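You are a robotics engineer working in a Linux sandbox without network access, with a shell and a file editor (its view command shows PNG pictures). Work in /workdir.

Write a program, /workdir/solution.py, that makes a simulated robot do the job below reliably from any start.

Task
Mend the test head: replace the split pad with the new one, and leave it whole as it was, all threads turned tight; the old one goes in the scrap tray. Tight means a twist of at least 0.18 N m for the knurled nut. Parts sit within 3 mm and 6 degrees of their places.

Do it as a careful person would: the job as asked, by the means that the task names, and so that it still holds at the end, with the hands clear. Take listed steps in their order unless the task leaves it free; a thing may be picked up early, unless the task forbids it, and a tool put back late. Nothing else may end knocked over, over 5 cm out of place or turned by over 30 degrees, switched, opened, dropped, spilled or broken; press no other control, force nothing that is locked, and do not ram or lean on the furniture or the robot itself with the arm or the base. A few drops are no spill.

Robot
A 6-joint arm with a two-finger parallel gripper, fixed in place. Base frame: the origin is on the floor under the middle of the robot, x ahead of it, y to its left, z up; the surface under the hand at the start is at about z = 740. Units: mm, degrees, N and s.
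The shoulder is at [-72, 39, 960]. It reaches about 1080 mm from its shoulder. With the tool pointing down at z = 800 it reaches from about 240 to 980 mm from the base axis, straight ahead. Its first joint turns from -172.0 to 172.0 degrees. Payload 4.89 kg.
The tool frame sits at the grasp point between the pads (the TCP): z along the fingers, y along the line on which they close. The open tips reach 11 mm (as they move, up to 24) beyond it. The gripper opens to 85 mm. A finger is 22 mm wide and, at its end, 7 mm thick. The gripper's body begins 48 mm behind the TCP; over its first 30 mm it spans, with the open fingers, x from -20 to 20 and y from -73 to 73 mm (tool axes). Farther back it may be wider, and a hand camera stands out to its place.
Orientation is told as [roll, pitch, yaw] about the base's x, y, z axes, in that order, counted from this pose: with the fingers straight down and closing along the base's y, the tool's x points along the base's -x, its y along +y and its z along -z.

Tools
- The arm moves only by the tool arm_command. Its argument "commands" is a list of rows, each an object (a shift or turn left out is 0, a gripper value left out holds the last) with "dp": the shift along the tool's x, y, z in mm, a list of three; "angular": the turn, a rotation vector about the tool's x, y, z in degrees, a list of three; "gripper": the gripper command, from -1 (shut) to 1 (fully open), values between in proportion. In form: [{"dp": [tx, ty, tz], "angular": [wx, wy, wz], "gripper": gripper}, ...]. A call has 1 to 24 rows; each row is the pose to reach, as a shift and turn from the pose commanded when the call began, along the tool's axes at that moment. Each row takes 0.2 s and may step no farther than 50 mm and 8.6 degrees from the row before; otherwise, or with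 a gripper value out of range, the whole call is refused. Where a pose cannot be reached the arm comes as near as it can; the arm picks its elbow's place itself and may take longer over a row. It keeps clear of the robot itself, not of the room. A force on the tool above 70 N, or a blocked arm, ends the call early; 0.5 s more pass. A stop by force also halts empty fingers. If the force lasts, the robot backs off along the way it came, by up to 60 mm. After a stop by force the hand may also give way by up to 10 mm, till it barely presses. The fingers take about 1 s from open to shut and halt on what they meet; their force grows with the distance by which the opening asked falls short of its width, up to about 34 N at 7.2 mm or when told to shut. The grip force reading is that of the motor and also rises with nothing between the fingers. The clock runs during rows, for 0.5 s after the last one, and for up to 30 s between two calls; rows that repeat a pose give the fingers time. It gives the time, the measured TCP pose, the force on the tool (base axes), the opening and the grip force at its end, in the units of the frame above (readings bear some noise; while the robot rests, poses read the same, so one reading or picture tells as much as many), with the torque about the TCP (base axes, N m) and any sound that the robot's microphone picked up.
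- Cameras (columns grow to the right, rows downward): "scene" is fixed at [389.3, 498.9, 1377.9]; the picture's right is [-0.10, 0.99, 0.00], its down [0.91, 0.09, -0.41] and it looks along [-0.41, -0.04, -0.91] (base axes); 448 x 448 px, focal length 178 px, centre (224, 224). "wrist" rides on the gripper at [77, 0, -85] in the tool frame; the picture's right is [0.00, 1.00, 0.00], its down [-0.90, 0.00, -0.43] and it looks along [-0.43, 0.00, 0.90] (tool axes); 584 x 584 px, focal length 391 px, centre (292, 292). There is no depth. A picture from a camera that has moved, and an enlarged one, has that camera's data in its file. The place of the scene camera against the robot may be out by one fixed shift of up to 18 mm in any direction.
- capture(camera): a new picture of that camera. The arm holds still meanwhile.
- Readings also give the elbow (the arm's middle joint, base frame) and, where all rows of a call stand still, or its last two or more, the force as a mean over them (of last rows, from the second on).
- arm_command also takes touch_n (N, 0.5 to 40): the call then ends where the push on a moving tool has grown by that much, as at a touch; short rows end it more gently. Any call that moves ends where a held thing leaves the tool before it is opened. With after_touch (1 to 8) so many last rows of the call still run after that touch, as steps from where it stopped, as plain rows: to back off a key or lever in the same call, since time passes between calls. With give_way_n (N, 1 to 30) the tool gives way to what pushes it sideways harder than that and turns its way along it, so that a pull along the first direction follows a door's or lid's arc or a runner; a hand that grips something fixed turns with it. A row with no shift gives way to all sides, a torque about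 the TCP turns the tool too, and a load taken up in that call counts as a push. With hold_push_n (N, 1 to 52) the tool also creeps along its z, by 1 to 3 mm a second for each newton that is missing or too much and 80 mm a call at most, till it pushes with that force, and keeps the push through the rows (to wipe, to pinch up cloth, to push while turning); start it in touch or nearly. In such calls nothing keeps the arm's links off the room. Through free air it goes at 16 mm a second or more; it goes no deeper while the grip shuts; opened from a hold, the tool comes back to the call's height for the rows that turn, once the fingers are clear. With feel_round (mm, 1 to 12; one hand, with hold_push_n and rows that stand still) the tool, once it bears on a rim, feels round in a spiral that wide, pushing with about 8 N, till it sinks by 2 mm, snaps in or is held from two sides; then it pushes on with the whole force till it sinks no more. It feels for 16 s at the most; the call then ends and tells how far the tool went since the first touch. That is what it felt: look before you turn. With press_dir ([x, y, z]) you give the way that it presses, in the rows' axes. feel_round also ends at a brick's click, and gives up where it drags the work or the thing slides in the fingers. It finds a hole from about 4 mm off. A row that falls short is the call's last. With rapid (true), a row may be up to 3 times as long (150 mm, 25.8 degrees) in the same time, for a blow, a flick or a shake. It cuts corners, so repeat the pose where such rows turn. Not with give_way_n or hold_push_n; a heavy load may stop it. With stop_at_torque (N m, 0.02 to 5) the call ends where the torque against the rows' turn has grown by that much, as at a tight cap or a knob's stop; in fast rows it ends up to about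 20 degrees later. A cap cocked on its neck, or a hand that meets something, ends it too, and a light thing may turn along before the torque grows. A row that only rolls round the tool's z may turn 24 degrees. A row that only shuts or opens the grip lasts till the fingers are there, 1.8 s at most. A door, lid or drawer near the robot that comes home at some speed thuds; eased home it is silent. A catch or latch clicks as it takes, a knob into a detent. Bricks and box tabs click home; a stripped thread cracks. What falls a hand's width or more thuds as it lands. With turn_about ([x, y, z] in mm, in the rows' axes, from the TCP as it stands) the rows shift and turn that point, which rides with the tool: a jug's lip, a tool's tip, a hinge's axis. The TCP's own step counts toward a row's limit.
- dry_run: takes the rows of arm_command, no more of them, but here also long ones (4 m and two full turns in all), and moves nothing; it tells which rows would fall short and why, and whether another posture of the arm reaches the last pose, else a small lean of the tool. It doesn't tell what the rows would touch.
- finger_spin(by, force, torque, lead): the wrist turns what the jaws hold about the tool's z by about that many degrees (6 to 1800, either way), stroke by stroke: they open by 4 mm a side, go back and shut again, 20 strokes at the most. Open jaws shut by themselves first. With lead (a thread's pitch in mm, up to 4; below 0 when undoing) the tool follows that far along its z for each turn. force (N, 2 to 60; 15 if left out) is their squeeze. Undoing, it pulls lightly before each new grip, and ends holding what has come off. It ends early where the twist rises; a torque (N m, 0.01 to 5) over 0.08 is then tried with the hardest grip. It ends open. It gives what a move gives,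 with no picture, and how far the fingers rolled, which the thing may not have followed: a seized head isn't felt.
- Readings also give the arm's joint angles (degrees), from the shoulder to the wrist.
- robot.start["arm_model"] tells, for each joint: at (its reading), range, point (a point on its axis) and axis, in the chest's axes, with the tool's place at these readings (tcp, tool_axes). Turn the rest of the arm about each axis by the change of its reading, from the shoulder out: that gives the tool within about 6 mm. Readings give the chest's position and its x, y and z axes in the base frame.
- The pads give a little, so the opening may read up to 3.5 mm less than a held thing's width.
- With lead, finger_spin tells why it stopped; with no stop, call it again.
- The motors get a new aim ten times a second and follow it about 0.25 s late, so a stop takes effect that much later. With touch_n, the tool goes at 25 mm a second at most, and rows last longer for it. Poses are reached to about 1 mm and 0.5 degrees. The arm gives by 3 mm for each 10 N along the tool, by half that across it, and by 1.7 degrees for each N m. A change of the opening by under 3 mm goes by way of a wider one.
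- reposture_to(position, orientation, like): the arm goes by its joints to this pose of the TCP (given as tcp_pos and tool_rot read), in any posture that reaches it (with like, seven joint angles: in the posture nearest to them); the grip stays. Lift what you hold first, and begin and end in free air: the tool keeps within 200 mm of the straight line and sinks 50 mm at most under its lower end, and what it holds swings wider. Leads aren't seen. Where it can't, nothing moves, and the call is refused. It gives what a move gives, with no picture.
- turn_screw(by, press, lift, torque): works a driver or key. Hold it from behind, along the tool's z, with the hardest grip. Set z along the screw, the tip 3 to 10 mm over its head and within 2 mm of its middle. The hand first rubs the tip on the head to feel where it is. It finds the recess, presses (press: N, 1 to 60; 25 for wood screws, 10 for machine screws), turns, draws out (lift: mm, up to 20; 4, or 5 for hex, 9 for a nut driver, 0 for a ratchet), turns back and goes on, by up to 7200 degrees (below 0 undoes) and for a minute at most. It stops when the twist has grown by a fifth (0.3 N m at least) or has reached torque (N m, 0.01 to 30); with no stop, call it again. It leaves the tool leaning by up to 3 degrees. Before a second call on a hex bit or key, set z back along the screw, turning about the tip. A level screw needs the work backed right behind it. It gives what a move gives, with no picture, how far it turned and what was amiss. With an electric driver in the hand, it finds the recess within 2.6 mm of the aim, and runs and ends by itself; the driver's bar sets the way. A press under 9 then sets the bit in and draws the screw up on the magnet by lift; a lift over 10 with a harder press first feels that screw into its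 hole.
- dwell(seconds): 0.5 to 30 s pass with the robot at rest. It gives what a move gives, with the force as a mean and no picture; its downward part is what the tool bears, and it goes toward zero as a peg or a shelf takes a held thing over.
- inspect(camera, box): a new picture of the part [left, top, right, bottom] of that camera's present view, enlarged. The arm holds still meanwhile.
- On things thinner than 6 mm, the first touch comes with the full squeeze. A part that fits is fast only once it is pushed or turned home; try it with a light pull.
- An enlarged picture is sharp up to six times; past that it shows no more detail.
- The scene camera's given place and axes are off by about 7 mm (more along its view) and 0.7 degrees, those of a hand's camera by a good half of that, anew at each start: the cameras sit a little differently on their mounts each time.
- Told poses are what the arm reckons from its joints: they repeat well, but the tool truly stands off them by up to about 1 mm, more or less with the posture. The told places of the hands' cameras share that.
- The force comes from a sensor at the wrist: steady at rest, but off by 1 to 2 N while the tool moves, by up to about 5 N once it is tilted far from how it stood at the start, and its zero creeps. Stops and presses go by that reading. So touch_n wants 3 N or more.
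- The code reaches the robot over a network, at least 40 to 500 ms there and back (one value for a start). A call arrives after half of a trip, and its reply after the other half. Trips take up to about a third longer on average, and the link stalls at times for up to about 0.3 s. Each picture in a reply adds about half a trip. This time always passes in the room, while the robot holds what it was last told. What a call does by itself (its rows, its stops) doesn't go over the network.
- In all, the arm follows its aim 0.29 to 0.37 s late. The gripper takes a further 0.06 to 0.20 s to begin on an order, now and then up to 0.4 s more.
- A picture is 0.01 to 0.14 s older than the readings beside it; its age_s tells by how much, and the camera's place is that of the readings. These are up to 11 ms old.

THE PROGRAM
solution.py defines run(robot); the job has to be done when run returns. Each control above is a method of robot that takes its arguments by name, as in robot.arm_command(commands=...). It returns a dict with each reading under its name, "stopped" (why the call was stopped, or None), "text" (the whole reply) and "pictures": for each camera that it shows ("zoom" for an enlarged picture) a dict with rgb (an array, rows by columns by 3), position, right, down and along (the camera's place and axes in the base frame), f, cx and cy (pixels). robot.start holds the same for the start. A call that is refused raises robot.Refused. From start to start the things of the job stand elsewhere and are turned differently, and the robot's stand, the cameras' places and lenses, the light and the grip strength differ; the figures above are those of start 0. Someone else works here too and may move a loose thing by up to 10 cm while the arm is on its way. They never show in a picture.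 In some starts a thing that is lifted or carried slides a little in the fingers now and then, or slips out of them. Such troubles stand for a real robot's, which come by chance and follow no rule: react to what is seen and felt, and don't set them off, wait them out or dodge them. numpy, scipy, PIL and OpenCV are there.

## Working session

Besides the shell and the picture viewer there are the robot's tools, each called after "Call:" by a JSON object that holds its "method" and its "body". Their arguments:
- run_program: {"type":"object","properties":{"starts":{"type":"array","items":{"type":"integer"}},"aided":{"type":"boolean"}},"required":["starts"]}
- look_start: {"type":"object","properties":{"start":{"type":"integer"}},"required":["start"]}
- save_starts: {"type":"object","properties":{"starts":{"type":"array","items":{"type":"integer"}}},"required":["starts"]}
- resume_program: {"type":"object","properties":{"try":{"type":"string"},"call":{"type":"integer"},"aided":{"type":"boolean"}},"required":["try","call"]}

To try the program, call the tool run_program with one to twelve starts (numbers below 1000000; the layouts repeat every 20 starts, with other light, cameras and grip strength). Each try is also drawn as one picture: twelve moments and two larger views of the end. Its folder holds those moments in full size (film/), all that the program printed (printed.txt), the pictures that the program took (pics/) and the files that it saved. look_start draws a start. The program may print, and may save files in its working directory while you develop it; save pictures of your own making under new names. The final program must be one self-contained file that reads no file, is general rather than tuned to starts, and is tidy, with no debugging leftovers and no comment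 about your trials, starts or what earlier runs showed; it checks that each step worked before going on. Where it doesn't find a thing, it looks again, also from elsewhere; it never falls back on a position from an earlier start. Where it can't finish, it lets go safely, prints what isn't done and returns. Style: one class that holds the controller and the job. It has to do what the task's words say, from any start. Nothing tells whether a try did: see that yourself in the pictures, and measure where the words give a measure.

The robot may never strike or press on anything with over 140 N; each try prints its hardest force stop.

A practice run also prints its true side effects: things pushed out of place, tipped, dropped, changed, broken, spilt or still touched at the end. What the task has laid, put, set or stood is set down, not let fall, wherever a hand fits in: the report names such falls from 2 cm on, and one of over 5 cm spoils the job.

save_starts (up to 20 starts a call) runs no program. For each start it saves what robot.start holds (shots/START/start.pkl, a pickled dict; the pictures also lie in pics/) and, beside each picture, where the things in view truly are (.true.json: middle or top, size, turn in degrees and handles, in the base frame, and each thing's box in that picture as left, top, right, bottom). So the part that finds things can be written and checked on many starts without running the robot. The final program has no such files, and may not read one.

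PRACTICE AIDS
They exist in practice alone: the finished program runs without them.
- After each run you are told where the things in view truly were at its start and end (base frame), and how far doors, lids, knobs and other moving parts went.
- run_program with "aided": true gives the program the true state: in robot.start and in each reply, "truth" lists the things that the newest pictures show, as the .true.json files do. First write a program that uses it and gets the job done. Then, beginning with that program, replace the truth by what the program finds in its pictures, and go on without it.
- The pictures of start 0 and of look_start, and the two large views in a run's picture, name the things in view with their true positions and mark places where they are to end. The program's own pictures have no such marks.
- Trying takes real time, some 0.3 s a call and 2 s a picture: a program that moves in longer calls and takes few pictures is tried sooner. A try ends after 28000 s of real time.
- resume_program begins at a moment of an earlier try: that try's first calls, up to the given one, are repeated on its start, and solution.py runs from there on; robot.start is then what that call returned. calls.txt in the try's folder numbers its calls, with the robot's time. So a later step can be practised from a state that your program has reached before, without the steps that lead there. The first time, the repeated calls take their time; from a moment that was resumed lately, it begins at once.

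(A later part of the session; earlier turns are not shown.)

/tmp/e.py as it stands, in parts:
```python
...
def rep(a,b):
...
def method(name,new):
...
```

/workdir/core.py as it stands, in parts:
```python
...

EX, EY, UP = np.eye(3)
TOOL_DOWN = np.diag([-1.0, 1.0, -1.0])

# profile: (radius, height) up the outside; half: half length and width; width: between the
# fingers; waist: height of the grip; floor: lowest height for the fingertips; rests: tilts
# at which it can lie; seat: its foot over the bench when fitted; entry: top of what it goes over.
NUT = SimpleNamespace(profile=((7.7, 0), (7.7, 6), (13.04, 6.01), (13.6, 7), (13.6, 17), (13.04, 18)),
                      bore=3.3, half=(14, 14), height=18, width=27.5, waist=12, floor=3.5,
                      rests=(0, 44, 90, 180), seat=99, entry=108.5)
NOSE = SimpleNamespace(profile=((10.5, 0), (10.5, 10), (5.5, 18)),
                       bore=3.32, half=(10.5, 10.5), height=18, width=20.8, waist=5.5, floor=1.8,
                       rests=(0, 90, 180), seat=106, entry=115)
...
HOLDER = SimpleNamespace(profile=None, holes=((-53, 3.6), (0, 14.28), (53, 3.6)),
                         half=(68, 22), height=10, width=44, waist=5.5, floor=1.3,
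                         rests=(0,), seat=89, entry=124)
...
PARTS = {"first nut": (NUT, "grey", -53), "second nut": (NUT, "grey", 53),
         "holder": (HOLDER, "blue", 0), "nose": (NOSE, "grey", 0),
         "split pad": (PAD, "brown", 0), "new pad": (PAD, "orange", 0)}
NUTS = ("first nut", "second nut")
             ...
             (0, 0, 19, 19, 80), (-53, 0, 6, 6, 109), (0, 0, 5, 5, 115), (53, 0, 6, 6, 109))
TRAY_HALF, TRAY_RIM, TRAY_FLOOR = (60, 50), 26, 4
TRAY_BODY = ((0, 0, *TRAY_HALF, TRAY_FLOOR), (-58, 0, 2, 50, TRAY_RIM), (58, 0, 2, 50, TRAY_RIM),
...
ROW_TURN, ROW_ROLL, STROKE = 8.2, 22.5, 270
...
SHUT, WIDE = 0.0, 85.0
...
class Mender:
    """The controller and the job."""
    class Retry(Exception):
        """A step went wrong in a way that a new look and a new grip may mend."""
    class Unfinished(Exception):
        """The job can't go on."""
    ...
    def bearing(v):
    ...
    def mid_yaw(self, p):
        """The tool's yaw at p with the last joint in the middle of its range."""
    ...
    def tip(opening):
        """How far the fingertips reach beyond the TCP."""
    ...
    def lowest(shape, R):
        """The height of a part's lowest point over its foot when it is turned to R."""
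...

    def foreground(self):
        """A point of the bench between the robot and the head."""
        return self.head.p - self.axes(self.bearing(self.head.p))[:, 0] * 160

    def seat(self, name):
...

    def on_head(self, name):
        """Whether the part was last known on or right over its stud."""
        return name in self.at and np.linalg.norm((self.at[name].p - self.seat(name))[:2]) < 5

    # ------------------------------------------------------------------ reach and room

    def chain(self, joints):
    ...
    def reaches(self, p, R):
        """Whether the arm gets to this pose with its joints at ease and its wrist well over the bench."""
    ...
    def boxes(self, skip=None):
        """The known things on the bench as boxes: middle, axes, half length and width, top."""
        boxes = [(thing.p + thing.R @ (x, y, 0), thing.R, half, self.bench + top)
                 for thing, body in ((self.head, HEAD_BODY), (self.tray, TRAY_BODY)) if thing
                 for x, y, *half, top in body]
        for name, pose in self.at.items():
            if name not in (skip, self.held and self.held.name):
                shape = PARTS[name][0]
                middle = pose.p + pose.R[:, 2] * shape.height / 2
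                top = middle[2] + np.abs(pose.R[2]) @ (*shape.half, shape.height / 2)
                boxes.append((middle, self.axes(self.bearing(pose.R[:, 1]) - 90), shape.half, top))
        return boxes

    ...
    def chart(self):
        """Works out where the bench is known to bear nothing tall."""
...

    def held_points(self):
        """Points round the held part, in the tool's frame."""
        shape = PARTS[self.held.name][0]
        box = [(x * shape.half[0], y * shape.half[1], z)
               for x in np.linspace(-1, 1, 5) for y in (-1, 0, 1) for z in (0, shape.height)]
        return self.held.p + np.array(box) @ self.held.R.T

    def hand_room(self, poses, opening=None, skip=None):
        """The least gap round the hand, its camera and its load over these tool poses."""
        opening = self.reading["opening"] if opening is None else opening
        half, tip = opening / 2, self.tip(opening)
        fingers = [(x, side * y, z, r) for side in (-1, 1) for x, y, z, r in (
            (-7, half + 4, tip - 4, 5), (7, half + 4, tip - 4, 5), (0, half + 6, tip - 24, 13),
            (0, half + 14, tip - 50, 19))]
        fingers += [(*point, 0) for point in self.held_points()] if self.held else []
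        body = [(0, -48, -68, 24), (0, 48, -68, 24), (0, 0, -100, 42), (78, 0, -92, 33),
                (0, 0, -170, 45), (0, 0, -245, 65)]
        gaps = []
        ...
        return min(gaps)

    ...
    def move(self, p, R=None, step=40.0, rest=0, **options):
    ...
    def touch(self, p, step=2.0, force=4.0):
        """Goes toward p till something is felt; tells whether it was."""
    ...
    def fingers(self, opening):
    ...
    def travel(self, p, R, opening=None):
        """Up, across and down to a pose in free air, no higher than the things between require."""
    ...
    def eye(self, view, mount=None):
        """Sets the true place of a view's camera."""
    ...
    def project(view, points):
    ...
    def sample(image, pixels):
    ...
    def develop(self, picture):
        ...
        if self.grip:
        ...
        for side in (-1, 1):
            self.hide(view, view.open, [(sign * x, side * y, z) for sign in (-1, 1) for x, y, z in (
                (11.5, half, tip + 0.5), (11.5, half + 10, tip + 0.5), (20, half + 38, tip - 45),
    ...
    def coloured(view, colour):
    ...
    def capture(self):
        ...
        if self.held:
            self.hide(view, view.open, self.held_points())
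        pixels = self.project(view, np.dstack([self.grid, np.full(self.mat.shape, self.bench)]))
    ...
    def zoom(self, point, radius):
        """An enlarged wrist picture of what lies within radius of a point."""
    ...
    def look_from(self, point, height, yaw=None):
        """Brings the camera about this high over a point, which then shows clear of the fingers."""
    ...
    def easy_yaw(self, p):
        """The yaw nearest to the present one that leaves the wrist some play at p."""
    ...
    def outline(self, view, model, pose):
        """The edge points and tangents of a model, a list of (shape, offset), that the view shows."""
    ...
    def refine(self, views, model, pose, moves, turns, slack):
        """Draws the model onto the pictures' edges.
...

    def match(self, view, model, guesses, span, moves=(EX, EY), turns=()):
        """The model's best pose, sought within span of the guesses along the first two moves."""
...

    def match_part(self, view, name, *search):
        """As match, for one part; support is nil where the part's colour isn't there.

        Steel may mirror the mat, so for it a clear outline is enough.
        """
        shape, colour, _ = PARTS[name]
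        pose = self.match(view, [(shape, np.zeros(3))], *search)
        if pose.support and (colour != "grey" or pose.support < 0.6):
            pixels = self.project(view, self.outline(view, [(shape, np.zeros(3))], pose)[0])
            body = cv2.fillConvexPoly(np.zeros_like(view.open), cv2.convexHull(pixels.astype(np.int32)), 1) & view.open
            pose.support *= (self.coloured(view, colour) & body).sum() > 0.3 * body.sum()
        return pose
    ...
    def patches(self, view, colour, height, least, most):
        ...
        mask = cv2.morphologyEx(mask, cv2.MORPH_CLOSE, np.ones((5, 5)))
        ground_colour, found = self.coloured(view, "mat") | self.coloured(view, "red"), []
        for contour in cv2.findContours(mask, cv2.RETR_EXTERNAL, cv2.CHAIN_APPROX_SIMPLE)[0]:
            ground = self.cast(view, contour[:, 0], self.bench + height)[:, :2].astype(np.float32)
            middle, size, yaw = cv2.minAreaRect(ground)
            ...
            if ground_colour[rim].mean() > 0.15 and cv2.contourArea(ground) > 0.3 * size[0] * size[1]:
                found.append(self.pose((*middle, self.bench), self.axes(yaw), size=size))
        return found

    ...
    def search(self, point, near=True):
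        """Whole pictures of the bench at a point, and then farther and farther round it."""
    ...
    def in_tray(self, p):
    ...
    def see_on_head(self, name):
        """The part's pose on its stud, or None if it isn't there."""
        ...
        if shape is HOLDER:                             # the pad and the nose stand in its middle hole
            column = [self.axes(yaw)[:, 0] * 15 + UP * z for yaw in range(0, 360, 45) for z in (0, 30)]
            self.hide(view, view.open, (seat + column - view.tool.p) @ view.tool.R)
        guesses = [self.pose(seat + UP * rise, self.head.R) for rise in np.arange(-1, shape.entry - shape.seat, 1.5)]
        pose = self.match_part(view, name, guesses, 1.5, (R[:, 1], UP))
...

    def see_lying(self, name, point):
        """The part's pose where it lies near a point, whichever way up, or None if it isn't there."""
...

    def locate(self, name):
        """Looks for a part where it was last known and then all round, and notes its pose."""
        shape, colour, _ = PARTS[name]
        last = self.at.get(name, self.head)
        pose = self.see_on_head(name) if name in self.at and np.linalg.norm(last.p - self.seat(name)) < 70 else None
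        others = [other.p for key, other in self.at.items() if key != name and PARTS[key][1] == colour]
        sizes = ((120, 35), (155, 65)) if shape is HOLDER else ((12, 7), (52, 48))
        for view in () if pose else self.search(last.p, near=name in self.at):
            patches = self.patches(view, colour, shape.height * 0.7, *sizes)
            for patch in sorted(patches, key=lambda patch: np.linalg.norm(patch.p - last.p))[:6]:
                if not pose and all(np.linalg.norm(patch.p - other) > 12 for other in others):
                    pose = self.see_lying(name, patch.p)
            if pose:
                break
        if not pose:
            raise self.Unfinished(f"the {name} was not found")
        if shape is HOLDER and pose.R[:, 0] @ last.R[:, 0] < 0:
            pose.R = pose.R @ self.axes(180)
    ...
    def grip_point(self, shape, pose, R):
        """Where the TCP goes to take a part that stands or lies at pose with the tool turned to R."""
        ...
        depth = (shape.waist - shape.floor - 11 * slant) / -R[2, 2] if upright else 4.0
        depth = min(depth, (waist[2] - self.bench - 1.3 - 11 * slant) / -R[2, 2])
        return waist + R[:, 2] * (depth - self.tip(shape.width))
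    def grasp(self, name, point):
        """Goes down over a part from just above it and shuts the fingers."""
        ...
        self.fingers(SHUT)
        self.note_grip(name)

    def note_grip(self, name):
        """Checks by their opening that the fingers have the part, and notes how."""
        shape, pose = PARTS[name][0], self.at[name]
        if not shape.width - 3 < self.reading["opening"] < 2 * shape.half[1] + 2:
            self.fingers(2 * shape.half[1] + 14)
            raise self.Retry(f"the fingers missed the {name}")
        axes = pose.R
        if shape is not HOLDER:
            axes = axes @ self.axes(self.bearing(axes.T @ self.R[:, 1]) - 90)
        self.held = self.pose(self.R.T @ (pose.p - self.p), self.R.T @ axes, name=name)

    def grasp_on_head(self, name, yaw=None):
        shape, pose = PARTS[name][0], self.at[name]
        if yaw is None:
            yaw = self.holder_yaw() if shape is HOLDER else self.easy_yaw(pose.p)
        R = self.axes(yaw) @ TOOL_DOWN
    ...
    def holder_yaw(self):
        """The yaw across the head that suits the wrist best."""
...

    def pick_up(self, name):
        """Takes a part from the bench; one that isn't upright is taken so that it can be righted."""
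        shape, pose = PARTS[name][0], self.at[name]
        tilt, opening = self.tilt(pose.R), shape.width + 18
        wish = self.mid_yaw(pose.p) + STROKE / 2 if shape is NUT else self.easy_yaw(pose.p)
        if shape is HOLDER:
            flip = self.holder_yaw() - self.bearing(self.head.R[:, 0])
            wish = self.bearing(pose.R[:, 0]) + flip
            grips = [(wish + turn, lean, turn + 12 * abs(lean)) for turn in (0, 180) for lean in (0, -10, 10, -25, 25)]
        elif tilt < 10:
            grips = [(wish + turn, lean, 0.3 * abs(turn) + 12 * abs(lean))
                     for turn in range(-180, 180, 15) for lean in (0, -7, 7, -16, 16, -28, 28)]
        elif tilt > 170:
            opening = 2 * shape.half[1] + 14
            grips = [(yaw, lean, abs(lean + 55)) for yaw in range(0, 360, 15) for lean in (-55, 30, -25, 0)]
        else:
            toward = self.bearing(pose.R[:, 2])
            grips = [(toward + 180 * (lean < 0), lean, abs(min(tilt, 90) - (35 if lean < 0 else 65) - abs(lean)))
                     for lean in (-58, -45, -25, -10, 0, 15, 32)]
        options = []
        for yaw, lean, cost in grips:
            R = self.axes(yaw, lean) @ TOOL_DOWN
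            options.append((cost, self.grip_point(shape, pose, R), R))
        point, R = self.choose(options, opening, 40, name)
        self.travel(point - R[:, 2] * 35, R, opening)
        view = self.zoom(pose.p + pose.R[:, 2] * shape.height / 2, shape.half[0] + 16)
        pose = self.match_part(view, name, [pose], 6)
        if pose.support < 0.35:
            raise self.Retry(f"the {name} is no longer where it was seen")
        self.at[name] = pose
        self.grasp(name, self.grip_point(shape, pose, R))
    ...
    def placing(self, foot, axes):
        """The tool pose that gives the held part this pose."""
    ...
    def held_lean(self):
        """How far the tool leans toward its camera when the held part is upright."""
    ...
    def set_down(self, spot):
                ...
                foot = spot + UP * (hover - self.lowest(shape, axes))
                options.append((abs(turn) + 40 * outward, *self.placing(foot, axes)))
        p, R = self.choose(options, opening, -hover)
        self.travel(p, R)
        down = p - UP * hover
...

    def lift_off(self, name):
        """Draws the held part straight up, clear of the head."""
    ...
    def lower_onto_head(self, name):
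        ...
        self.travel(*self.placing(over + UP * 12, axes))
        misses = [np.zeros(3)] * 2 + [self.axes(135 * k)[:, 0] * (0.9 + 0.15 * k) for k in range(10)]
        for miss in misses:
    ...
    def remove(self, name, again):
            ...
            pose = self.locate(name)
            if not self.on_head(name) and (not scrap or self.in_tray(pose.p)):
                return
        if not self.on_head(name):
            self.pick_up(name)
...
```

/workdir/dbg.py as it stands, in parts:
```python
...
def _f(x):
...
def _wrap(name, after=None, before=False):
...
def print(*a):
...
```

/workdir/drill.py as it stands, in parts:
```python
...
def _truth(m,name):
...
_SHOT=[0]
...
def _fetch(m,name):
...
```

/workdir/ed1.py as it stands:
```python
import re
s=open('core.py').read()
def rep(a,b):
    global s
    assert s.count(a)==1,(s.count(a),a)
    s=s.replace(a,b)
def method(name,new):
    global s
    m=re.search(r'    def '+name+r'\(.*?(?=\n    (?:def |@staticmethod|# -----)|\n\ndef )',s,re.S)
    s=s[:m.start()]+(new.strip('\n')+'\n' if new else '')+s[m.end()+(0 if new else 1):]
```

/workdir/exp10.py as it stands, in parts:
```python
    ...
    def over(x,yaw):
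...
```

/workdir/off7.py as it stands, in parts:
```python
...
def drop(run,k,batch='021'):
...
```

```bash
cd /workdir && python3 -c "import core" && diff core_v3.py core.py | head -150
```

```text
39,40c39,40
< HEAD_BODY = ((0, 0, 85, 50, 16), (0, 0, 34, 52, 52), (0, 0, 70, 26, 72), (0, 0, 19, 19, 80),
<              (-53, 0, 6, 6, 109), (0, 0, 5, 5, 115), (53, 0, 6, 6, 109))
---
> HEAD_BODY = ((0, 0, 85, 50, 16), (0, 0, 33, 31, 52), (0, 0, 7, 46, 52), (0, 0, 69, 25, 72),
>              (0, 0, 19, 19, 80), (-53, 0, 6, 6, 109), (0, 0, 5, 5, 115), (53, 0, 6, 6, 109))
216a217,221
>     def level(self, point, skip):
>         """The height of the bench at a point, or of the known thing that stands there."""
>         return max([self.bench] + [top for middle, axes, half, top in self.boxes(skip)
>                                    if (np.abs((point - middle) @ axes)[:2] < half).all()])
> 
548a554,564
>     @staticmethod
>     def doubled(normals):
>         nx, ny = normals.T
>         return np.c_[nx * nx - ny * ny, 2 * nx * ny]
> 
>     def by_direction(self, values, normals):
>         """The means of values along an outline, for each of four directions in which it runs."""
>         doubled = self.doubled(normals)
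>         shares = np.maximum(np.c_[doubled, -doubled], 0) ** 2 + 0.02
>         return values @ (shares / shares.sum(0))
> 
563,565c579,597
<     def refine(self, view, model, pose, moves, turns, slack):
<         """Draws the model onto the picture's edges; support is the share of its outline that is seen."""
<         scale = view.f / np.linalg.norm(pose.p - view.p)
---
>     def gauge(self, view, model, pose, moves, turns, reach):
>         """How far the picture's edges lie off a model's outline, and how each move and turn shifts it."""
>         points, tangents = self.outline(view, model, pose)
>         if len(points) < 25:
>             return None
>         pixels, normals = self.trace(view, points, tangents)
>         offsets, weights = self.snap(view, pixels, normals, reach)
>         flows = list(moves) + [np.cross(np.radians(axis), points - pose.p) for axis in turns]
>         slopes = [((self.project(view, points + 0.1 * flow) - pixels) * normals).sum(1) * 10 for flow in flows]
>         edges = self.sample(view.edges, (pixels + normals * offsets[:, None])[None])[0]
>         aligned = (edges * self.doubled(normals)).sum(1) > 0.85 * np.linalg.norm(edges, axis=1)
>         return offsets, weights, np.transpose(slopes), normals, aligned
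> 
>     def refine(self, views, model, pose, moves, turns, slack):
>         """Draws the model onto the pictures' edges.
> 
>         Support is the share of its outline that is seen; clarity is that share in the worst direction.
>         """
>         scale = views[0].f / np.linalg.norm(pose.p - views[0].p)
568,576c600,604
<             points, tangents = self.outline(view, model, pose)
<             if len(points) < 25:
<                 return self.pose(pose.p, pose.R, support=0.0)
<             pixels, normals = self.trace(view, points, tangents)
<             offsets, weights = self.snap(view, pixels, normals, reach)
<             flows = list(moves) + [np.cross(np.radians(axis), points - pose.p) for axis in turns]
<             slopes = np.transpose([((self.project(view, points + 0.1 * flow) - pixels) * normals).sum(1) * 10
<                                    for flow in flows])
<             change = np.zeros(len(flows))
---
>             gauges = [self.gauge(view, model, pose, moves, turns, reach) for view in views]
>             if not all(gauges):
>                 return self.pose(pose.p, pose.R, support=0.0, clarity=0.0)
>             offsets, weights, slopes, *_ = map(np.concatenate, zip(*gauges))
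>             change = np.zeros(slopes.shape[1])
579c607
<                 change = np.linalg.solve(slopes.T * w @ slopes + np.eye(len(flows)) * 0.01 * scale ** 2,
---
>                 change = np.linalg.solve(slopes.T * w @ slopes + np.eye(len(change)) * 0.01 * scale ** 2,
583,584c611,613
<         fits = weights * np.exp(-((offsets - slopes @ change) / near) ** 2)
<         return self.pose(pose.p, pose.R, support=fits.mean())
---
>         fits = [weights * np.exp(-((offsets - slopes @ change) / near) ** 2) for offsets, weights, slopes, *_ in gauges]
>         clarity = [self.by_direction(fit * aligned, normals).min() for fit, (*_, normals, aligned) in zip(fits, gauges)]
>         return self.pose(pose.p, pose.R, support=np.concatenate(fits).mean(), clarity=np.mean(clarity))
596c625
<                 nx, ny = self.trace(view, points, tangents)[1].T
---
>                 normals = self.trace(view, points, tangents)[1]
598c627,628
<                 scores = (found[..., 0] * (nx * nx - ny * ny) + found[..., 1] * 2 * nx * ny).mean(1)
---
>                 scores = self.by_direction(np.einsum("spk,pk->sp", found, self.doubled(normals)), normals)
>                 scores = np.sqrt(np.maximum(scores, 0)).mean(1)
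600c630
<         fine = [self.refine(view, model, pose, moves, turns, max(0.15 * span, 1.2))
---
>         fine = [self.refine([view], model, pose, moves, turns, max(0.15 * span, 1.2))
602c632
<         return max(fine, key=lambda pose: pose.support, default=self.pose(guesses[0].p, guesses[0].R, support=0.0))
---
>         return max(fine, key=lambda pose: pose.support + pose.clarity, default=self.pose(guesses[0].p, guesses[0].R, support=0.0, clarity=0.0))
605c635,638
<         """As match, for one part; support is nil where the part's colour isn't there."""
---
>         """As match, for one part; support is nil where the part's colour isn't there.
> 
>         Steel may mirror the mat, so for it a clear outline is enough.
>         """
608c641
<         if pose.support:
---
>         if pose.support and (colour != "grey" or pose.support < 0.6):
612a646,655
> 
>     def poses_on(self, shape, spot, tilts, step):
>         """A part's poses on a spot, tipped by these tilts toward every side, about a step apart."""
>         poses = []
>         for tilt in tilts:
>             for side in np.linspace(0, 360, int(360 * np.sin(np.radians(tilt)) / step) + 1, endpoint=False):
>                 for spin in (-8, -4, 0, 4, 8) if shape is HOLDER else (0,):
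>                     R = self.axes(side, tilt) @ self.axes(spin - side) @ spot.R
>                     poses.append(self.pose(spot.p - (*(R[:2, 2] * shape.height / 2), self.lowest(shape, R)), R))
>         return poses
```

```bash
cd /workdir && cat ed1.py - > /tmp/e.py <<'EOF'
rep('''# fingers; waist: height of the grip; floor: lowest height for the fingertips; rests: tilts
# at which it can lie; seat: its foot over the bench when fitted; entry: top of what it goes over.''',
'''# fingers; waist: height of the grip; floor: lowest height for the fingertips; seat: its foot
# over the bench when fitted; entry: top of what it goes over.''')
s=re.sub(r'rests=\([^)]*\), ','',s)
rep('''    def foreground(self''','''    @staticmethod
    def middle(shape, pose):
        return pose.p + pose.R[:, 2] * shape.height / 2

    def foreground(self''')
rep("middle = pose.p + pose.R[:, 2] * shape.height / 2\n","middle = self.middle(shape, pose)\n")
method('on_head','''
    def on_head(self, name):
        """Whether the part was last known upright on or right over its stud."""
        pose = self.at[name]
        return np.linalg.norm((pose.p - self.seat(name))[:2]) < 5 and self.tilt(pose.R) < 12
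''')
method('level','''
    def spot(self, pose, skip):
        """The pose, brought to the level of the bench or of the known thing that stands there."""
        tops = [top for middle, axes, half, top in self.boxes(skip)
                if (np.abs((pose.p - middle) @ axes)[:2] < half).all()]
        return self.pose((*pose.p[:2], max(tops, default=self.bench)), pose.R)
''')
method('held_points','''
    @staticmethod
    def hull(shape, pose):
        """Points round a part at this pose."""
        box = [(x * shape.half[0], y * shape.half[1], z)
               for x in np.linspace(-1, 1, 5) for y in (-1, 0, 1) for z in (0, shape.height)]
        return pose.p + np.array(box) @ pose.R.T
''')
rep("for point in self.held_points()]","for point in self.hull(PARTS[self.held.name][0], self.held)]")
rep("self.hide(view, view.open, self.held_points())","self.hide(view, view.tool, self.hull(PARTS[self.held.name][0], self.held))")
rep("self.hide(view, view.open, [(sign","self.hide(view, view.tool, [(sign")
rep('''            column = [self.axes(yaw)[:, 0] * 15 + UP * z for yaw in range(0, 360, 45) for z in (0, 30)]
            self.hide(view, view.open, (seat + column - view.tool.p) @ view.tool.R)
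''','''            self.hide(view, self.head, [self.axes(yaw)[:, 0] * 15 + UP * (shape.seat + z)
                                        for yaw in range(0, 360, 45) for z in (0, 30)])
''')
method('hide','''
    def hide(self, view, frame, points):
        """Leaves out of a view what lies behind these points of a frame."""
        pixels = self.project(view, frame.p + np.array(points) @ frame.R.T)
        cv2.fillConvexPoly(view.open, cv2.convexHull(pixels.round().astype(np.int32)), 0)
''')
rep('''                return self.pose(pose.p, pose.R, support=0.0, clarity=0.0)
''','''                return self.unseen(pose)
''')
rep('''        return max(fine, key=lambda pose: pose.support + pose.clarity, default=self.pose(guesses[0].p, guesses[0].R, support=0.0, clarity=0.0))
''','''        return max(fine, key=lambda pose: pose.support + pose.clarity, default=self.unseen(guesses[0]))
''')
rep('''    def match(self''','''    def unseen(self, pose):
        return self.pose(pose.p, pose.R, support=0.0, clarity=0.0)

    def match(self''')
method('match_part','''
    def match_part(self, view, name, *search):
        """As match, for one part, whose colour has to be there; steel may mirror the mat instead."""
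        shape, colour, _ = PARTS[name]
        pose = self.match(view, [(shape, ZERO)], *search)
        if not pose.support or colour == "grey" and pose.support > 0.6:
            return pose
        pixels = self.project(view, self.outline(view, [(shape, ZERO)], pose)[0])
        body = cv2.fillConvexPoly(np.zeros_like(view.open), cv2.convexHull(pixels.astype(np.int32)), 1) & view.open
        return pose if (self.coloured(view, colour) & body).sum() > 0.3 * body.sum() else self.unseen(pose)
''')
rep("EX, EY, UP = np.eye(3)\n","EX, EY, UP = FREE = np.eye(3)\nZERO = np.zeros(3)\n")
rep("misses = [np.zeros(3)] * 2","misses = [ZERO] * 2")
method('poses_on','''
    def poses_on(self, shape, spot, tilts):
        """A part's poses on a spot, tipped by each of these tilts toward every side."""
        poses = []
        for tilt in tilts:
            for side in np.linspace(0, 360, int(16 * np.sin(np.radians(tilt)) ** 0.6) + 1, endpoint=False):
                for spin in (-8, -4, 0, 4, 8) if shape is HOLDER else (0,):
                    R = self.axes(side, tilt) @ self.axes(spin - side) @ spot.R
                    poses.append(self.pose(spot.p - (*(R[:2, 2] * shape.height / 2), self.lowest(shape, R)), R))
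        return poses

    def match_tipped(self, view, name, spot):
        """The part's best pose on or near a spot, whichever way up it lies or leans."""
        shape, sight = PARTS[name][0], (view.p - spot.p) / np.linalg.norm(view.p - spot.p)
        guesses = self.poses_on(shape, spot, (0, 12, 24, 36) if shape is HOLDER else np.linspace(0, 180, 9))
        return self.match_part(view, name, guesses, 12, (EX, EY, sight), FREE)

    def agree(self, views, name, guesses):
        """The part's pose, near one of the guesses, that several views bear out best."""
        poses = [self.refine(views, [(PARTS[name][0], ZERO)], guess, FREE, FREE, 3) for guess in guesses if guess.support]
        return max((pose for pose in poses if not self.taken(name, pose)),
                   key=lambda pose: pose.clarity, default=self.unseen(guesses[0]))
''')
rep('''        ground_colour, found = self.coloured(view, "mat") | self.coloured(view, "red"), []
''','''        ground_colour, found = self.coloured(view, "mat") | self.coloured(view, "red"), []
        inner = cv2.erode(view.open, np.ones((5, 5)), borderValue=0)
''')
rep('''                found.append(self.pose((*middle, self.bench), self.axes(yaw), size=size))
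''','''                whole = self.sample(inner, contour).all()
                found.append(self.pose((*middle, self.bench), self.axes(yaw), size=size, whole=whole))
''')
method('see_lying','''
    def taken(self, name, pose):
        """Whether another part of the same colour is known to be at this pose."""
        shape, colour, _ = PARTS[name]
        return any(np.linalg.norm(self.middle(shape, pose) - self.middle(PARTS[key][0], other)) < 12
                   for key, other in self.at.items() if key != name and PARTS[key][1] == colour)

    def see_lying(self, name, patch):
        """The part's likeliest pose at a patch of its colour, and whether it plainly stands upright there."""
        shape = PARTS[name][0]
        spot = self.pose(patch.p + UP * TRAY_FLOOR * self.in_tray(patch.p), patch.R)
        view = self.zoom(self.middle(shape, spot), shape.half[0] + 22)
        upright, overturned = (self.match_part(view, name, self.poses_on(shape, spot, [tilt]), 12, (EX, EY), (UP,))
                               for tilt in (0, 180))
        if patch.whole and upright.clarity > 0.45 and (shape is HOLDER or upright.clarity > overturned.clarity):
            return upright, True
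        return self.match_tipped(view, name, spot), False

    def look_round(self, point, height, radius):
        """Enlarged pictures of a point from three sides."""
        views = []
        for swing in (-110, 0, 110):
            self.look_from(point, height, self.mid_yaw(point) + swing)
            views.append(self.zoom(point, radius))
        return views

    def sightings(self, name):
        """Poses at which a loose part seems to lie, and whether each is beyond doubt.

        On the bench it is sought by its colour, on and against the head by its outline alone.
        """
        shape, colour, _ = PARTS[name]
        last = self.at.get(name, self.head).p
        sizes = ((100, 25), (155, 65)) if shape is HOLDER else ((12, 7), (52, 48))
        for count, view in enumerate(self.search(last, near=name in self.at)):
            self.hide(view, self.head, [(x * a, y * b, z) for a in (-1, 1) for b in (-1, 1) for x, y, z in HEAD_HULL])
            patches = [patch for patch in self.patches(view, colour, shape.height * 0.7, *sizes)
                       if not self.taken(name, patch)]
            doubtful = []
            for patch in sorted(patches, key=lambda patch: np.linalg.norm(patch.p - last))[:6]:
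                pose, plain = self.see_lying(name, patch)
                if plain:
                    yield pose, True
                elif pose.clarity > 0.25:
                    doubtful.append(pose)
            for pose in sorted(doubtful, key=lambda pose: -pose.clarity)[:2]:
                yield pose, False
            if count == 2 and name in self.at:
                views = self.look_round(self.head.p + UP * 40, 280, 125)
                spots = [self.spot(self.pose(self.head.p + self.head.R @ (x, y, 0), self.head.R), name)
                         for x in range(-100, 101, 20) for y in range(-60, 61, 20)]
                for each in views:
                    pose = self.agree(views, name, [self.match_tipped(each, name, spot) for spot in spots])
                    if pose.clarity > 0.19:
                        yield pose, False

    def confirm(self, name, pose):
        """The true pose of a part that seems to lie at this one, or None if close looks don't bear it out."""
        shape = PARTS[name][0]
        middle = self.middle(shape, pose)
        views = self.look_round(middle, 220, shape.half[0] + 30)
        spot = self.pose((*middle[:2], pose.p[2] + self.lowest(shape, pose.R)), self.axes(self.bearing(pose.R[:, 0])))
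        pose = self.agree(views, name, [pose] + [self.match_tipped(view, name, spot) for view in views])
        return pose if pose.clarity > 0.22 and pose.support > 0.4 else None
''')
method('locate','''
    def locate(self, name):
        """Looks for a part where it was last known and then all round, and notes its pose."""
        last = self.at.get(name, self.head)
        pose = self.see_on_head(name) if last.p[2] > self.bench + 60 else None
        for seen, plain in () if pose else self.sightings(name):
            pose = seen if plain else self.confirm(name, seen)
            if pose:
                break
        if not pose:
            raise self.Unfinished(f"the {name} was not found")
        if name == "holder" and pose.R[:, 0] @ last.R[:, 0] < 0:
            pose.R = pose.R @ self.axes(180)
        self.at[name] = pose
        self.chart()
        return pose
''')
rep("TRAY_HALF, TRAY_RIM","HEAD_HULL = ((87, 52, 0), (87, 52, 20), (70, 26, 72), (68, 23, 118))\nTRAY_HALF, TRAY_RIM")
rep("depth = min(depth, (waist[2] - self.bench - 1.3 - 11 * slant) / -R[2, 2])",
    "ground = pose.p[2] + self.lowest(shape, pose.R)\n        depth = min(depth, (waist[2] - ground - 1.3 - 11 * slant) / -R[2, 2])")
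method('note_grip','''
    def note_grip(self, name):
        """Checks by their opening that the fingers have the part, and notes how, squared by the pads."""
        shape, pose = PARTS[name][0], self.at[name]
        if not 0.87 * shape.width < self.reading["opening"] < 2 * shape.half[1] + 2:
            self.fingers(max(self.reading["opening"], shape.width) + 10)
            raise self.Retry(f"the fingers missed the {name}")
        axes, across = pose.R, self.R[:, 1]
        if shape is not HOLDER:
            axes = axes @ self.axes(self.bearing(axes.T @ across) - 90)
        axes = self.turn(np.degrees(np.cross(axes[:, 1], across)) * np.sign(axes[:, 1] @ across)) @ axes
        foot = pose.p + UP * (self.lowest(shape, pose.R) - self.lowest(shape, axes))
        self.held = self.pose(self.R.T @ (foot - self.p), self.R.T @ axes, name=name)
''')
method('choose','''
    def choose(self, options, rise, skip=None):
        """Of (cost, p, R, opening), the cheapest with room for the hand, in reach there and after the rise."""
        rated = []
        for cost, p, R, opening in options:
            room = self.hand_room([(p, R), (p - R[:, 2] * 35, R)], opening, skip)
            if room > -3:
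                rated.append((cost + 40 * max(0, 14 - room) + 200 * max(0, -room), p, R, opening))
        for _, p, R, opening in sorted(rated, key=lambda option: option[0]):
            if self.reaches(p, R) and self.reaches(p + UP * rise, R):
                return p, R, opening
        return None

    def grips(self, name):
        """Ways to take a loose part, for choose; one that isn't upright is taken so that it can be righted."""
        shape, pose = PARTS[name][0], self.at[name]
        tilt = self.tilt(pose.R)
        if shape is HOLDER:
            wish = self.bearing(pose.R[:, 0]) + self.across(self.head) - self.bearing(self.head.R[:, 0])
            ways = [(wish + turn, lean, turn + 12 * abs(lean)) for turn in (0, 180) for lean in (0, -10, 10, -25, 25)]
        elif tilt < 10:
            wish = self.mid_yaw(pose.p) + STROKE / 2 if shape is NUT else self.easy_yaw(pose.p)
            ways = [(wish + turn, lean, 0.3 * abs(turn) + 12 * abs(lean))
                    for turn in range(-180, 180, 15) for lean in (0, -7, 7, -16, 16, -28, 28)]
        elif tilt > 170:
            ways = [(yaw, lean, 3 * abs(lean + 55)) for yaw in range(0, 360, 15) for lean in (-55, 30, -25, 0)]
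        else:
            toward = self.bearing(pose.R[:, 2])
            ways = [(toward + 180 * back, lean, 3 * max(tilt + (lean - 36 if back else -lean - 62), 0) + abs(lean))
                    for back in (0, 1) for lean in (-58, -45, -25, -10, 0, 15, 32)]
        width = 2 * shape.half[1] if tilt > 135 else shape.width
        turns = [(cost, self.axes(yaw, lean) @ TOOL_DOWN) for yaw, lean, cost in ways]
        return [(cost + more, self.grip_point(shape, pose, R), R, width + play)
                for cost, R in turns for play, more in ((18, 0), (7, 300))]
''')
method('pick_up','''
    def pick_up(self, name):
        """Takes a loose part, after a last look from close by."""
        shape, pose = PARTS[name][0], self.at[name]
        grip = self.choose(self.grips(name), 40, name)
        if not grip:
            if shape is HOLDER:
                self.slide_holder()
            raise self.Retry(f"the hand has no room round the {name}")
        point, R, opening = grip
        self.travel(point - R[:, 2] * 35, R, opening)
        pose = self.match_part(self.zoom(self.middle(shape, pose), shape.half[0] + 16), name, [pose], 6)
        if pose.support < 0.35:
            raise self.Retry(f"the {name} is no longer where it was seen")
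        self.at[name] = pose
        self.grasp(name, self.grip_point(shape, pose, R))
        self.lift(name, 25)

    def slide_holder(self):
        """With the shut fingers in its middle hole, slides the holder to where the hand has more room."""
        pose = self.at["holder"]
        point, R = pose.p + UP * (self.tip(SHUT) + 2.5), self.axes(self.across(pose)) @ TOOL_DOWN
        way = max((pose.R @ self.axes(yaw)[:, 0] * 35 for yaw in range(0, 360, 30)),
                  key=lambda way: min(self.hand_room([(point + way, R)], HOLDER.width + 18, "holder"),
                                      self.room(self.hull(HOLDER, pose) + way, 0, "holder")))
        self.travel(point + UP * 30, R, SHUT)
        self.touch(point, step=4)
        self.touch(self.p + way * (1, 1, 0), step=4, force=8)
        self.move(self.p + UP * 30, step=10)
''')
method('holder_yaw','''
    def across(self, pose):
        """The yaw at which the fingers close across the head or the holder that suits the wrist best."""
        mid = self.mid_yaw(pose.p)
        return mid + (self.bearing(pose.R[:, 0]) - mid + 90) % 180 - 90
''')
s=s.replace("self.holder_yaw()","self.across(self.head)")
rep('''*self.placing(foot, axes)))
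        p, R = self.choose(options, opening, -hover)
''','''*self.placing(foot, axes), opening))
        choice = self.choose(options, -hover)
        if not choice:
            return False
        p, R, _ = choice
''')
method('lift_off','''
    def lift(self, name, rise):
        """Draws the held part straight up, but lets go rather than force it."""
        shape = PARTS[name][0]
        if self.touch(self.p + UP * rise, step=3, force=35 if shape is NOSE else 12):
            self.fingers(self.reading["opening"] + 10)
            raise self.Retry(f"the {name} does not come free")

    def lift_off(self, name):
        """Draws the held part clear of the head."""
        self.lift(name, self.bench + PARTS[name][0].entry + 6 - self.at[name].p[2])
''')
rep('''            if not self.on_head(name) and (not scrap or self.in_tray(pose.p)):
                return
''','''            if self.in_tray(pose.p) if scrap else pose.p[2] < self.bench + 2.5 and self.tilt(pose.R) < 5:
                return
''')
open('core.py','w').write(s)
EOF
python3 /tmp/e.py && python3 -c "import core" && grep -n "held_points\|rests\|\.level(\|holder_yaw" core.py; sed -n '/def held_lean/,/def park/p' core.py
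```

```text
52:PITCH, THREAD_START = 1.0, 6.0      # a nut rests this far over its seat before it is turned
    def held_lean(self):
        """How far the tool leans toward its camera when the held part is upright."""
        x, _, z = self.held.R[:, 2]
        return np.degrees(np.arctan2(-x, -z))

    def free_spots(self, radius):
        """Bare places on the bench for a part of this radius, the handiest first."""
        clear = np.minimum(self.depth(self.bare), self.distances()) - radius
        out = np.linalg.norm(self.grid, axis=-1)
        merit = (5 * np.minimum(clear, 55) + np.minimum(-self.beyond, 110)
                 - np.abs(np.linalg.norm(self.grid - self.head.p[:2], axis=-1) - 150) - 0.2 * out)
        merit[(clear < 15) | (out < 400) | (out > 820)] = -np.inf
        while np.isfinite(merit.max()):
            spot = self.grid[np.unravel_index(merit.argmax(), merit.shape)]
            merit[np.linalg.norm(self.grid - spot, axis=-1) < 60] = -np.inf
            yield np.r_[spot, self.bench]

    def set_down(self, spot):
        """Lowers the held part onto this spot by feel and lets go; tells whether the spot was free.

        The part is set as nearly upright as the hand can lean, and tipped outward only to gain reach.
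        """
        name = self.held.name
        shape, lean = PARTS[name][0], self.held_lean()
        tilt = (lean - np.clip(lean, -62, 36)) * np.sign(self.held.R[1, 1])
        wish = self.bearing(self.at[name].R[:, 1]) - 90
        opening, hover = self.reading["opening"] + 14, TRAY_RIM + 6
        options = []
        for outward in (0, 7, 14, 22, 32):
            for turn in range(-180, 180, 15):
                axes = self.turn(self.axes(self.bearing(spot))[:, 1] * -outward) @ self.axes(wish + turn, tilt)
                foot = spot + UP * (hover - self.lowest(shape, axes))
                options.append((abs(turn) + 40 * outward, *self.placing(foot, axes), opening))
        choice = self.choose(options, -hover)
        if not choice:
            return False
        p, R, _ = choice
        self.travel(p, R)
        down = p - UP * hover
        if self.touch(down + UP * 7, step=5, force=5) or self.touch(down - UP * 12):
            if self.p[2] - down[2] < 12:
                self.fingers(opening)
                self.move(self.p - R[:, 2] * 35, step=15)
                return True
        self.move(p)
        return False

    def park(self):
```

```bash
cd /workdir && cat > /tmp/t.py <<'EOF'
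import sys; sys.path.insert(0,'/workdir')
from off7 import *
m,name,tr,view=drop(7,5)
for lean in (-58,0,32,58):
    R=m.axes(0,lean)@TOOL_DOWN; print(lean,'camera',R@[77,0,-85],'back',-R[:,2])
    m.held=m.pose(ZERO,R.T,name='nose'); print('   held_lean of upright part',m.held_lean())
m.held=None
for nm,tilt in (('first nut',44),('first nut',90),('first nut',180),('nose',124),('split pad',111),('split pad',20)):
  for yaw in (0,90,180,270):
    shape=PARTS[nm][0]; R=m.axes(yaw,tilt); m.at[nm]=m.pose((430,430,m.bench-m.lowest(shape,R)),R)
    g=m.choose(m.grips(nm),40,nm)
    m.held=m.pose(ZERO,g[1].T@R,name=nm); print(nm,tilt,yaw,'tool tilt',round(m.tilt(g[1]@TOOL_DOWN)),'cam z',round((g[0]+g[1]@[77,0,-85])[2]-m.bench),'open',g[2],'held_lean',round(m.held_lean())); m.held=None
    m.at.pop(nm)
EOF
python3 /tmp/t.py; grep -h -A12 "DROP 1" runs/021_start7/log.txt | cut -c1-170; grep -A40 "DROP 1" runs/021_start7/log.txt | grep -E "see_held|see_lying"| cut -c1-170
```

```text
-58 camera [-112.89    0.    -20.26] back [-0.85 -0.    0.53]
   held_lean of upright part 58.00000000000001
0 camera [-77.   0.  85.] back [-0. -0.  1.]
   held_lean of upright part -0.0
32 camera [-20.26   0.   112.89] back [ 0.53 -0.    0.85]
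   held_lean of upright part -32.0
58 camera [ 31.28   0.   110.34] back [ 0.85 -0.    0.53]
   held_lean of upright part -58.00000000000001
first nut 44 0 tool tilt 0 cam z 118 open 45.5 held_lean 44
first nut 44 90 tool tilt 0 cam z 118 open 45.5 held_lean 44
first nut 44 180 tool tilt 0 cam z 118 open 45.5 held_lean 44
first nut 44 270 tool tilt 0 cam z 118 open 45.5 held_lean 44
first nut 90 0 tool tilt 32 cam z 143 open 45.5 held_lean 58
first nut 90 90 tool tilt 32 cam z 143 open 45.5 held_lean 58
first nut 90 180 tool tilt 32 cam z 143 open 45.5 held_lean 58
first nut 90 270 tool tilt 32 cam z 143 open 45.5 held_lean 58
first nut 180 0 tool tilt 25 cam z 71 open 46 held_lean -155
first nut 180 90 tool tilt 25 cam z 71 open 46 held_lean -155
first nut 180 180 tool tilt 25 cam z 71 open 46 held_lean -155
first nut 180 270 tool tilt 25 cam z 71 open 46 held_lean -155
nose 124 0 tool tilt 32 cam z 141 open 38.8 held_lean 92
nose 124 90 tool tilt 32 cam z 141 open 38.8 held_lean 92
nose 124 180 tool tilt 32 cam z 141 open 38.8 held_lean 92
nose 124 270 tool tilt 32 cam z 141 open 38.8 held_lean 92
split pad 111 0 tool tilt 32 cam z 144 open 44.6 held_lean 79
split pad 111 90 tool tilt 32 cam z 144 open 44.6 held_lean 79
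split pad 111 180 tool tilt 32 cam z 144 open 44.6 held_lean 79
split pad 111 270 tool tilt 32 cam z 144 open 44.6 held_lean 79
split pad 20 0 tool tilt 0 cam z 127 open 44.6 held_lean 20
split pad 20 90 tool tilt 0 cam z 127 open 44.6 held_lean 20
split pad 20 180 tool tilt 0 cam z 127 open 44.6 held_lean 20
split pad 20 270 tool tilt 0 cam z 127 open 44.6 held_lean 20
DROP 1 first nut d55 still -> [([-42.0, -195.0, 8.0], 180), ([53.0, 0.0, 107.0], 0)]
  [158 c68] see_on_head first nut -> None 
  [161 c71] see_lying first nut [356.67 695.87 741.  ] -> None 
  [161 c72] see_lying first nut [286.77 541.42 741.  ] -> <[286.73 540.52 759.  ] yaw0.0 tilt180.0 s0.58> 
  [173 c78] see_held -> None [-5.62 -0.07 12.27] lean -154.8 s0.65
      c81 {'touch_n': 4.0} [256.0, 608.0, 766.0] [-0.2, 62.1, -0.3] F[0.0, -1.9, 0.7] Tz-0.14 op27.3 in row 6: the force on the tool changed by
  [185 c83] set_down [248. 608. 741.] -> True 
   retry straighter grip
   TRUTH new pad [362.0, 539.0, 752.0] y-152.0 t0 | pad hold [328.0, 735.0, 834.0] y0.0 t0 | centring [328.0, 735.0, 855.0] y0.0 t0 | knurled  [238.0, 608.0, 754.0] y90.0
[185 c83] == recover
  [191 c87] see_lying first nut [240.42 608.76 741.  ] -> <[247.81 608.38 754.6 ] yaw-180.2 tilt90.0 s0.80> 
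  [204 c94] see_held -> None [10.84  0.22 25.24] lean 58.9 s0.79
      c97 {'touch_n': 4.0} [426.4, 616.2, 770.9] [0.1, -36.1, 179.7] F[0.6, -0.9, 0.7] Tz-0.01 op26.7 in row 6: the force on the tool changed by
  [161 c71] see_lying first nut [356.67 695.87 741.  ] -> None 
  [161 c72] see_lying first nut [286.77 541.42 741.  ] -> <[286.73 540.52 759.  ] yaw0.0 tilt180.0 s0.58> 
  [173 c78] see_held -> None [-5.62 -0.07 12.27] lean -154.8 s0.65
  [191 c87] see_lying first nut [240.42 608.76 741.  ] -> <[247.81 608.38 754.6 ] yaw-180.2 tilt90.0 s0.80> 
  [204 c94] see_held -> None [10.84  0.22 25.24] lean 58.9 s0.79
  [221 c103] see_lying first nut [418.33 616.56 741.  ] -> <[419.83 616.36 741.  ] yaw0.0 tilt0.0 s0.69> 
  [231 c109] see_held -> None [ 0.05 -0.11 26.43] lean -0.1 s0.93
  [356 c155] see_lying second nut [470.31 700.2  741.  ] -> <[470.32 699.83 759.  ] yaw0.0 tilt180.0 s0.64> 
  [368 c162] see_held -> None [-5.13 -0.1  11.71] lean -154.2 s0.65
  [387 c172] see_lying second nut [412.49 615.04 741.  ] -> <[419.71 615.47 754.6 ] yaw-179.4 tilt90.0 s0.79> 
```

```bash
cd /workdir && cat ed1.py - > /tmp/e.py <<'EOF'
rep('''        elif tilt > 170:
            ways = [(yaw, lean, 3 * abs(lean + 55)) for yaw in range(0, 360, 15) for lean in (-55, 30, -25, 0)]
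        else:
            toward = self.bearing(pose.R[:, 2])
            ways = [(toward + 180 * back, lean, 3 * max(tilt + (lean - 36 if back else -lean - 62), 0) + abs(lean))
                    for back in (0, 1) for lean in (-58, -45, -25, -10, 0, 15, 32)]
''','''        else:
            sides = range(0, 360, 15) if tilt > 170 else [self.bearing(pose.R[:, 2])]
            ways = [(side + turn, lean, 5 * abs(self.beyond_lean(lean - sign * tilt)) + abs(lean))
                    for side in sides for turn, sign in ((0, 1), (180, -1)) for lean in (-25, -12, 0, 15, 32, 45)]
''')
method('held_lean','''
    def held_lean(self):
        """How far the tool leans, its camera uppermost, when the held part is upright."""
        x, _, z = self.held.R[:, 2]
        return np.degrees(np.arctan2(x, -z))

    @staticmethod
    def beyond_lean(lean):
        """By how much a lean exceeds what the hand can do close over the bench."""
        return lean - np.clip(lean, -36, 62)
''')
rep('''        shape, lean = PARTS[name][0], self.held_lean()
        tilt = (lean - np.clip(lean, -62, 36)) * np.sign(self.held.R[1, 1])
''','''        shape = PARTS[name][0]
        tilt = -self.beyond_lean(self.held_lean()) * np.sign(self.held.R[1, 1])
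''')
open('core.py','w').write(s)
EOF
python3 /tmp/e.py; python3 /tmp/t.py | awk 'NR<9 || NR%4==1'
python3 - <<'EOF'
s=open('dbg.py').read()
s=s.replace("""s{getattr(x,'support',-1):.2f}>\"""","""s{getattr(x,'support',-1):.2f}/{getattr(x,'clarity',-1):.2f}>\"
    if isinstance(x,tuple) and len(x)==2: return _f(x[0])+' '+str(bool(x[1]))""")
s=s.replace("_wrap('see_lying');","_wrap('see_lying'); _wrap('confirm'); _wrap('slide_holder'); _wrap('pick_up');")
open('dbg.py','w').write(s)
s=open('drill.py').read()
s=s.replace("""    import itertools
    full=Mender.search
    Mender.search=lambda s,*a,**k: itertools.islice(full(s,*a,**k),3)
""","")
s=s.replace("for swing in (0,120,-120):","for swing in (0,):").replace("for k in range(5):","for k in range(7):")
s=s.replace("if not _fetch(m,name): m.at.pop(name); break","if not _fetch(m,name): return")
s=s.replace("""    tr=_truth(m,name); _SHOT[0]+=1
""","""    tr=_truth(m,name); _SHOT[0]+=1
    if name in NUTS:
        o=m.at[NUTS[name==NUTS[0]]].p; tr=[t for t in tr if np.linalg.norm(np.array(t['centre'])-o-UP*9)>6]
""")
open('drill.py','w').write(s)
EOF
(cat core.py dbg.py drill.py; echo "SEED=1; COUNT={'first nut':1,'second nut':2,'holder':2,'nose':2,'split pad':2}") > solution.py; python3 -c "import ast;ast.parse(open('solution.py').read())"
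```

```text
-58 camera [-112.89    0.    -20.26] back [-0.85 -0.    0.53]
   held_lean of upright part -58.00000000000001
0 camera [-77.   0.  85.] back [-0. -0.  1.]
   held_lean of upright part 0.0
32 camera [-20.26   0.   112.89] back [ 0.53 -0.    0.85]
   held_lean of upright part 32.0
58 camera [ 31.28   0.   110.34] back [ 0.85 -0.    0.53]
   held_lean of upright part 58.00000000000001
first nut 44 0 tool tilt 0 cam z 118 open 45.5 held_lean 44
first nut 90 0 tool tilt 25 cam z 75 open 45.5 held_lean 65
first nut 180 0 tool tilt 25 cam z 71 open 46 held_lean 155
nose 124 0 tool tilt 25 cam z 74 open 38.8 held_lean 99
split pad 111 0 tool tilt 25 cam z 77 open 44.6 held_lean 86
split pad 20 0 tool tilt 0 cam z 127 open 44.6 held_lean -20
```

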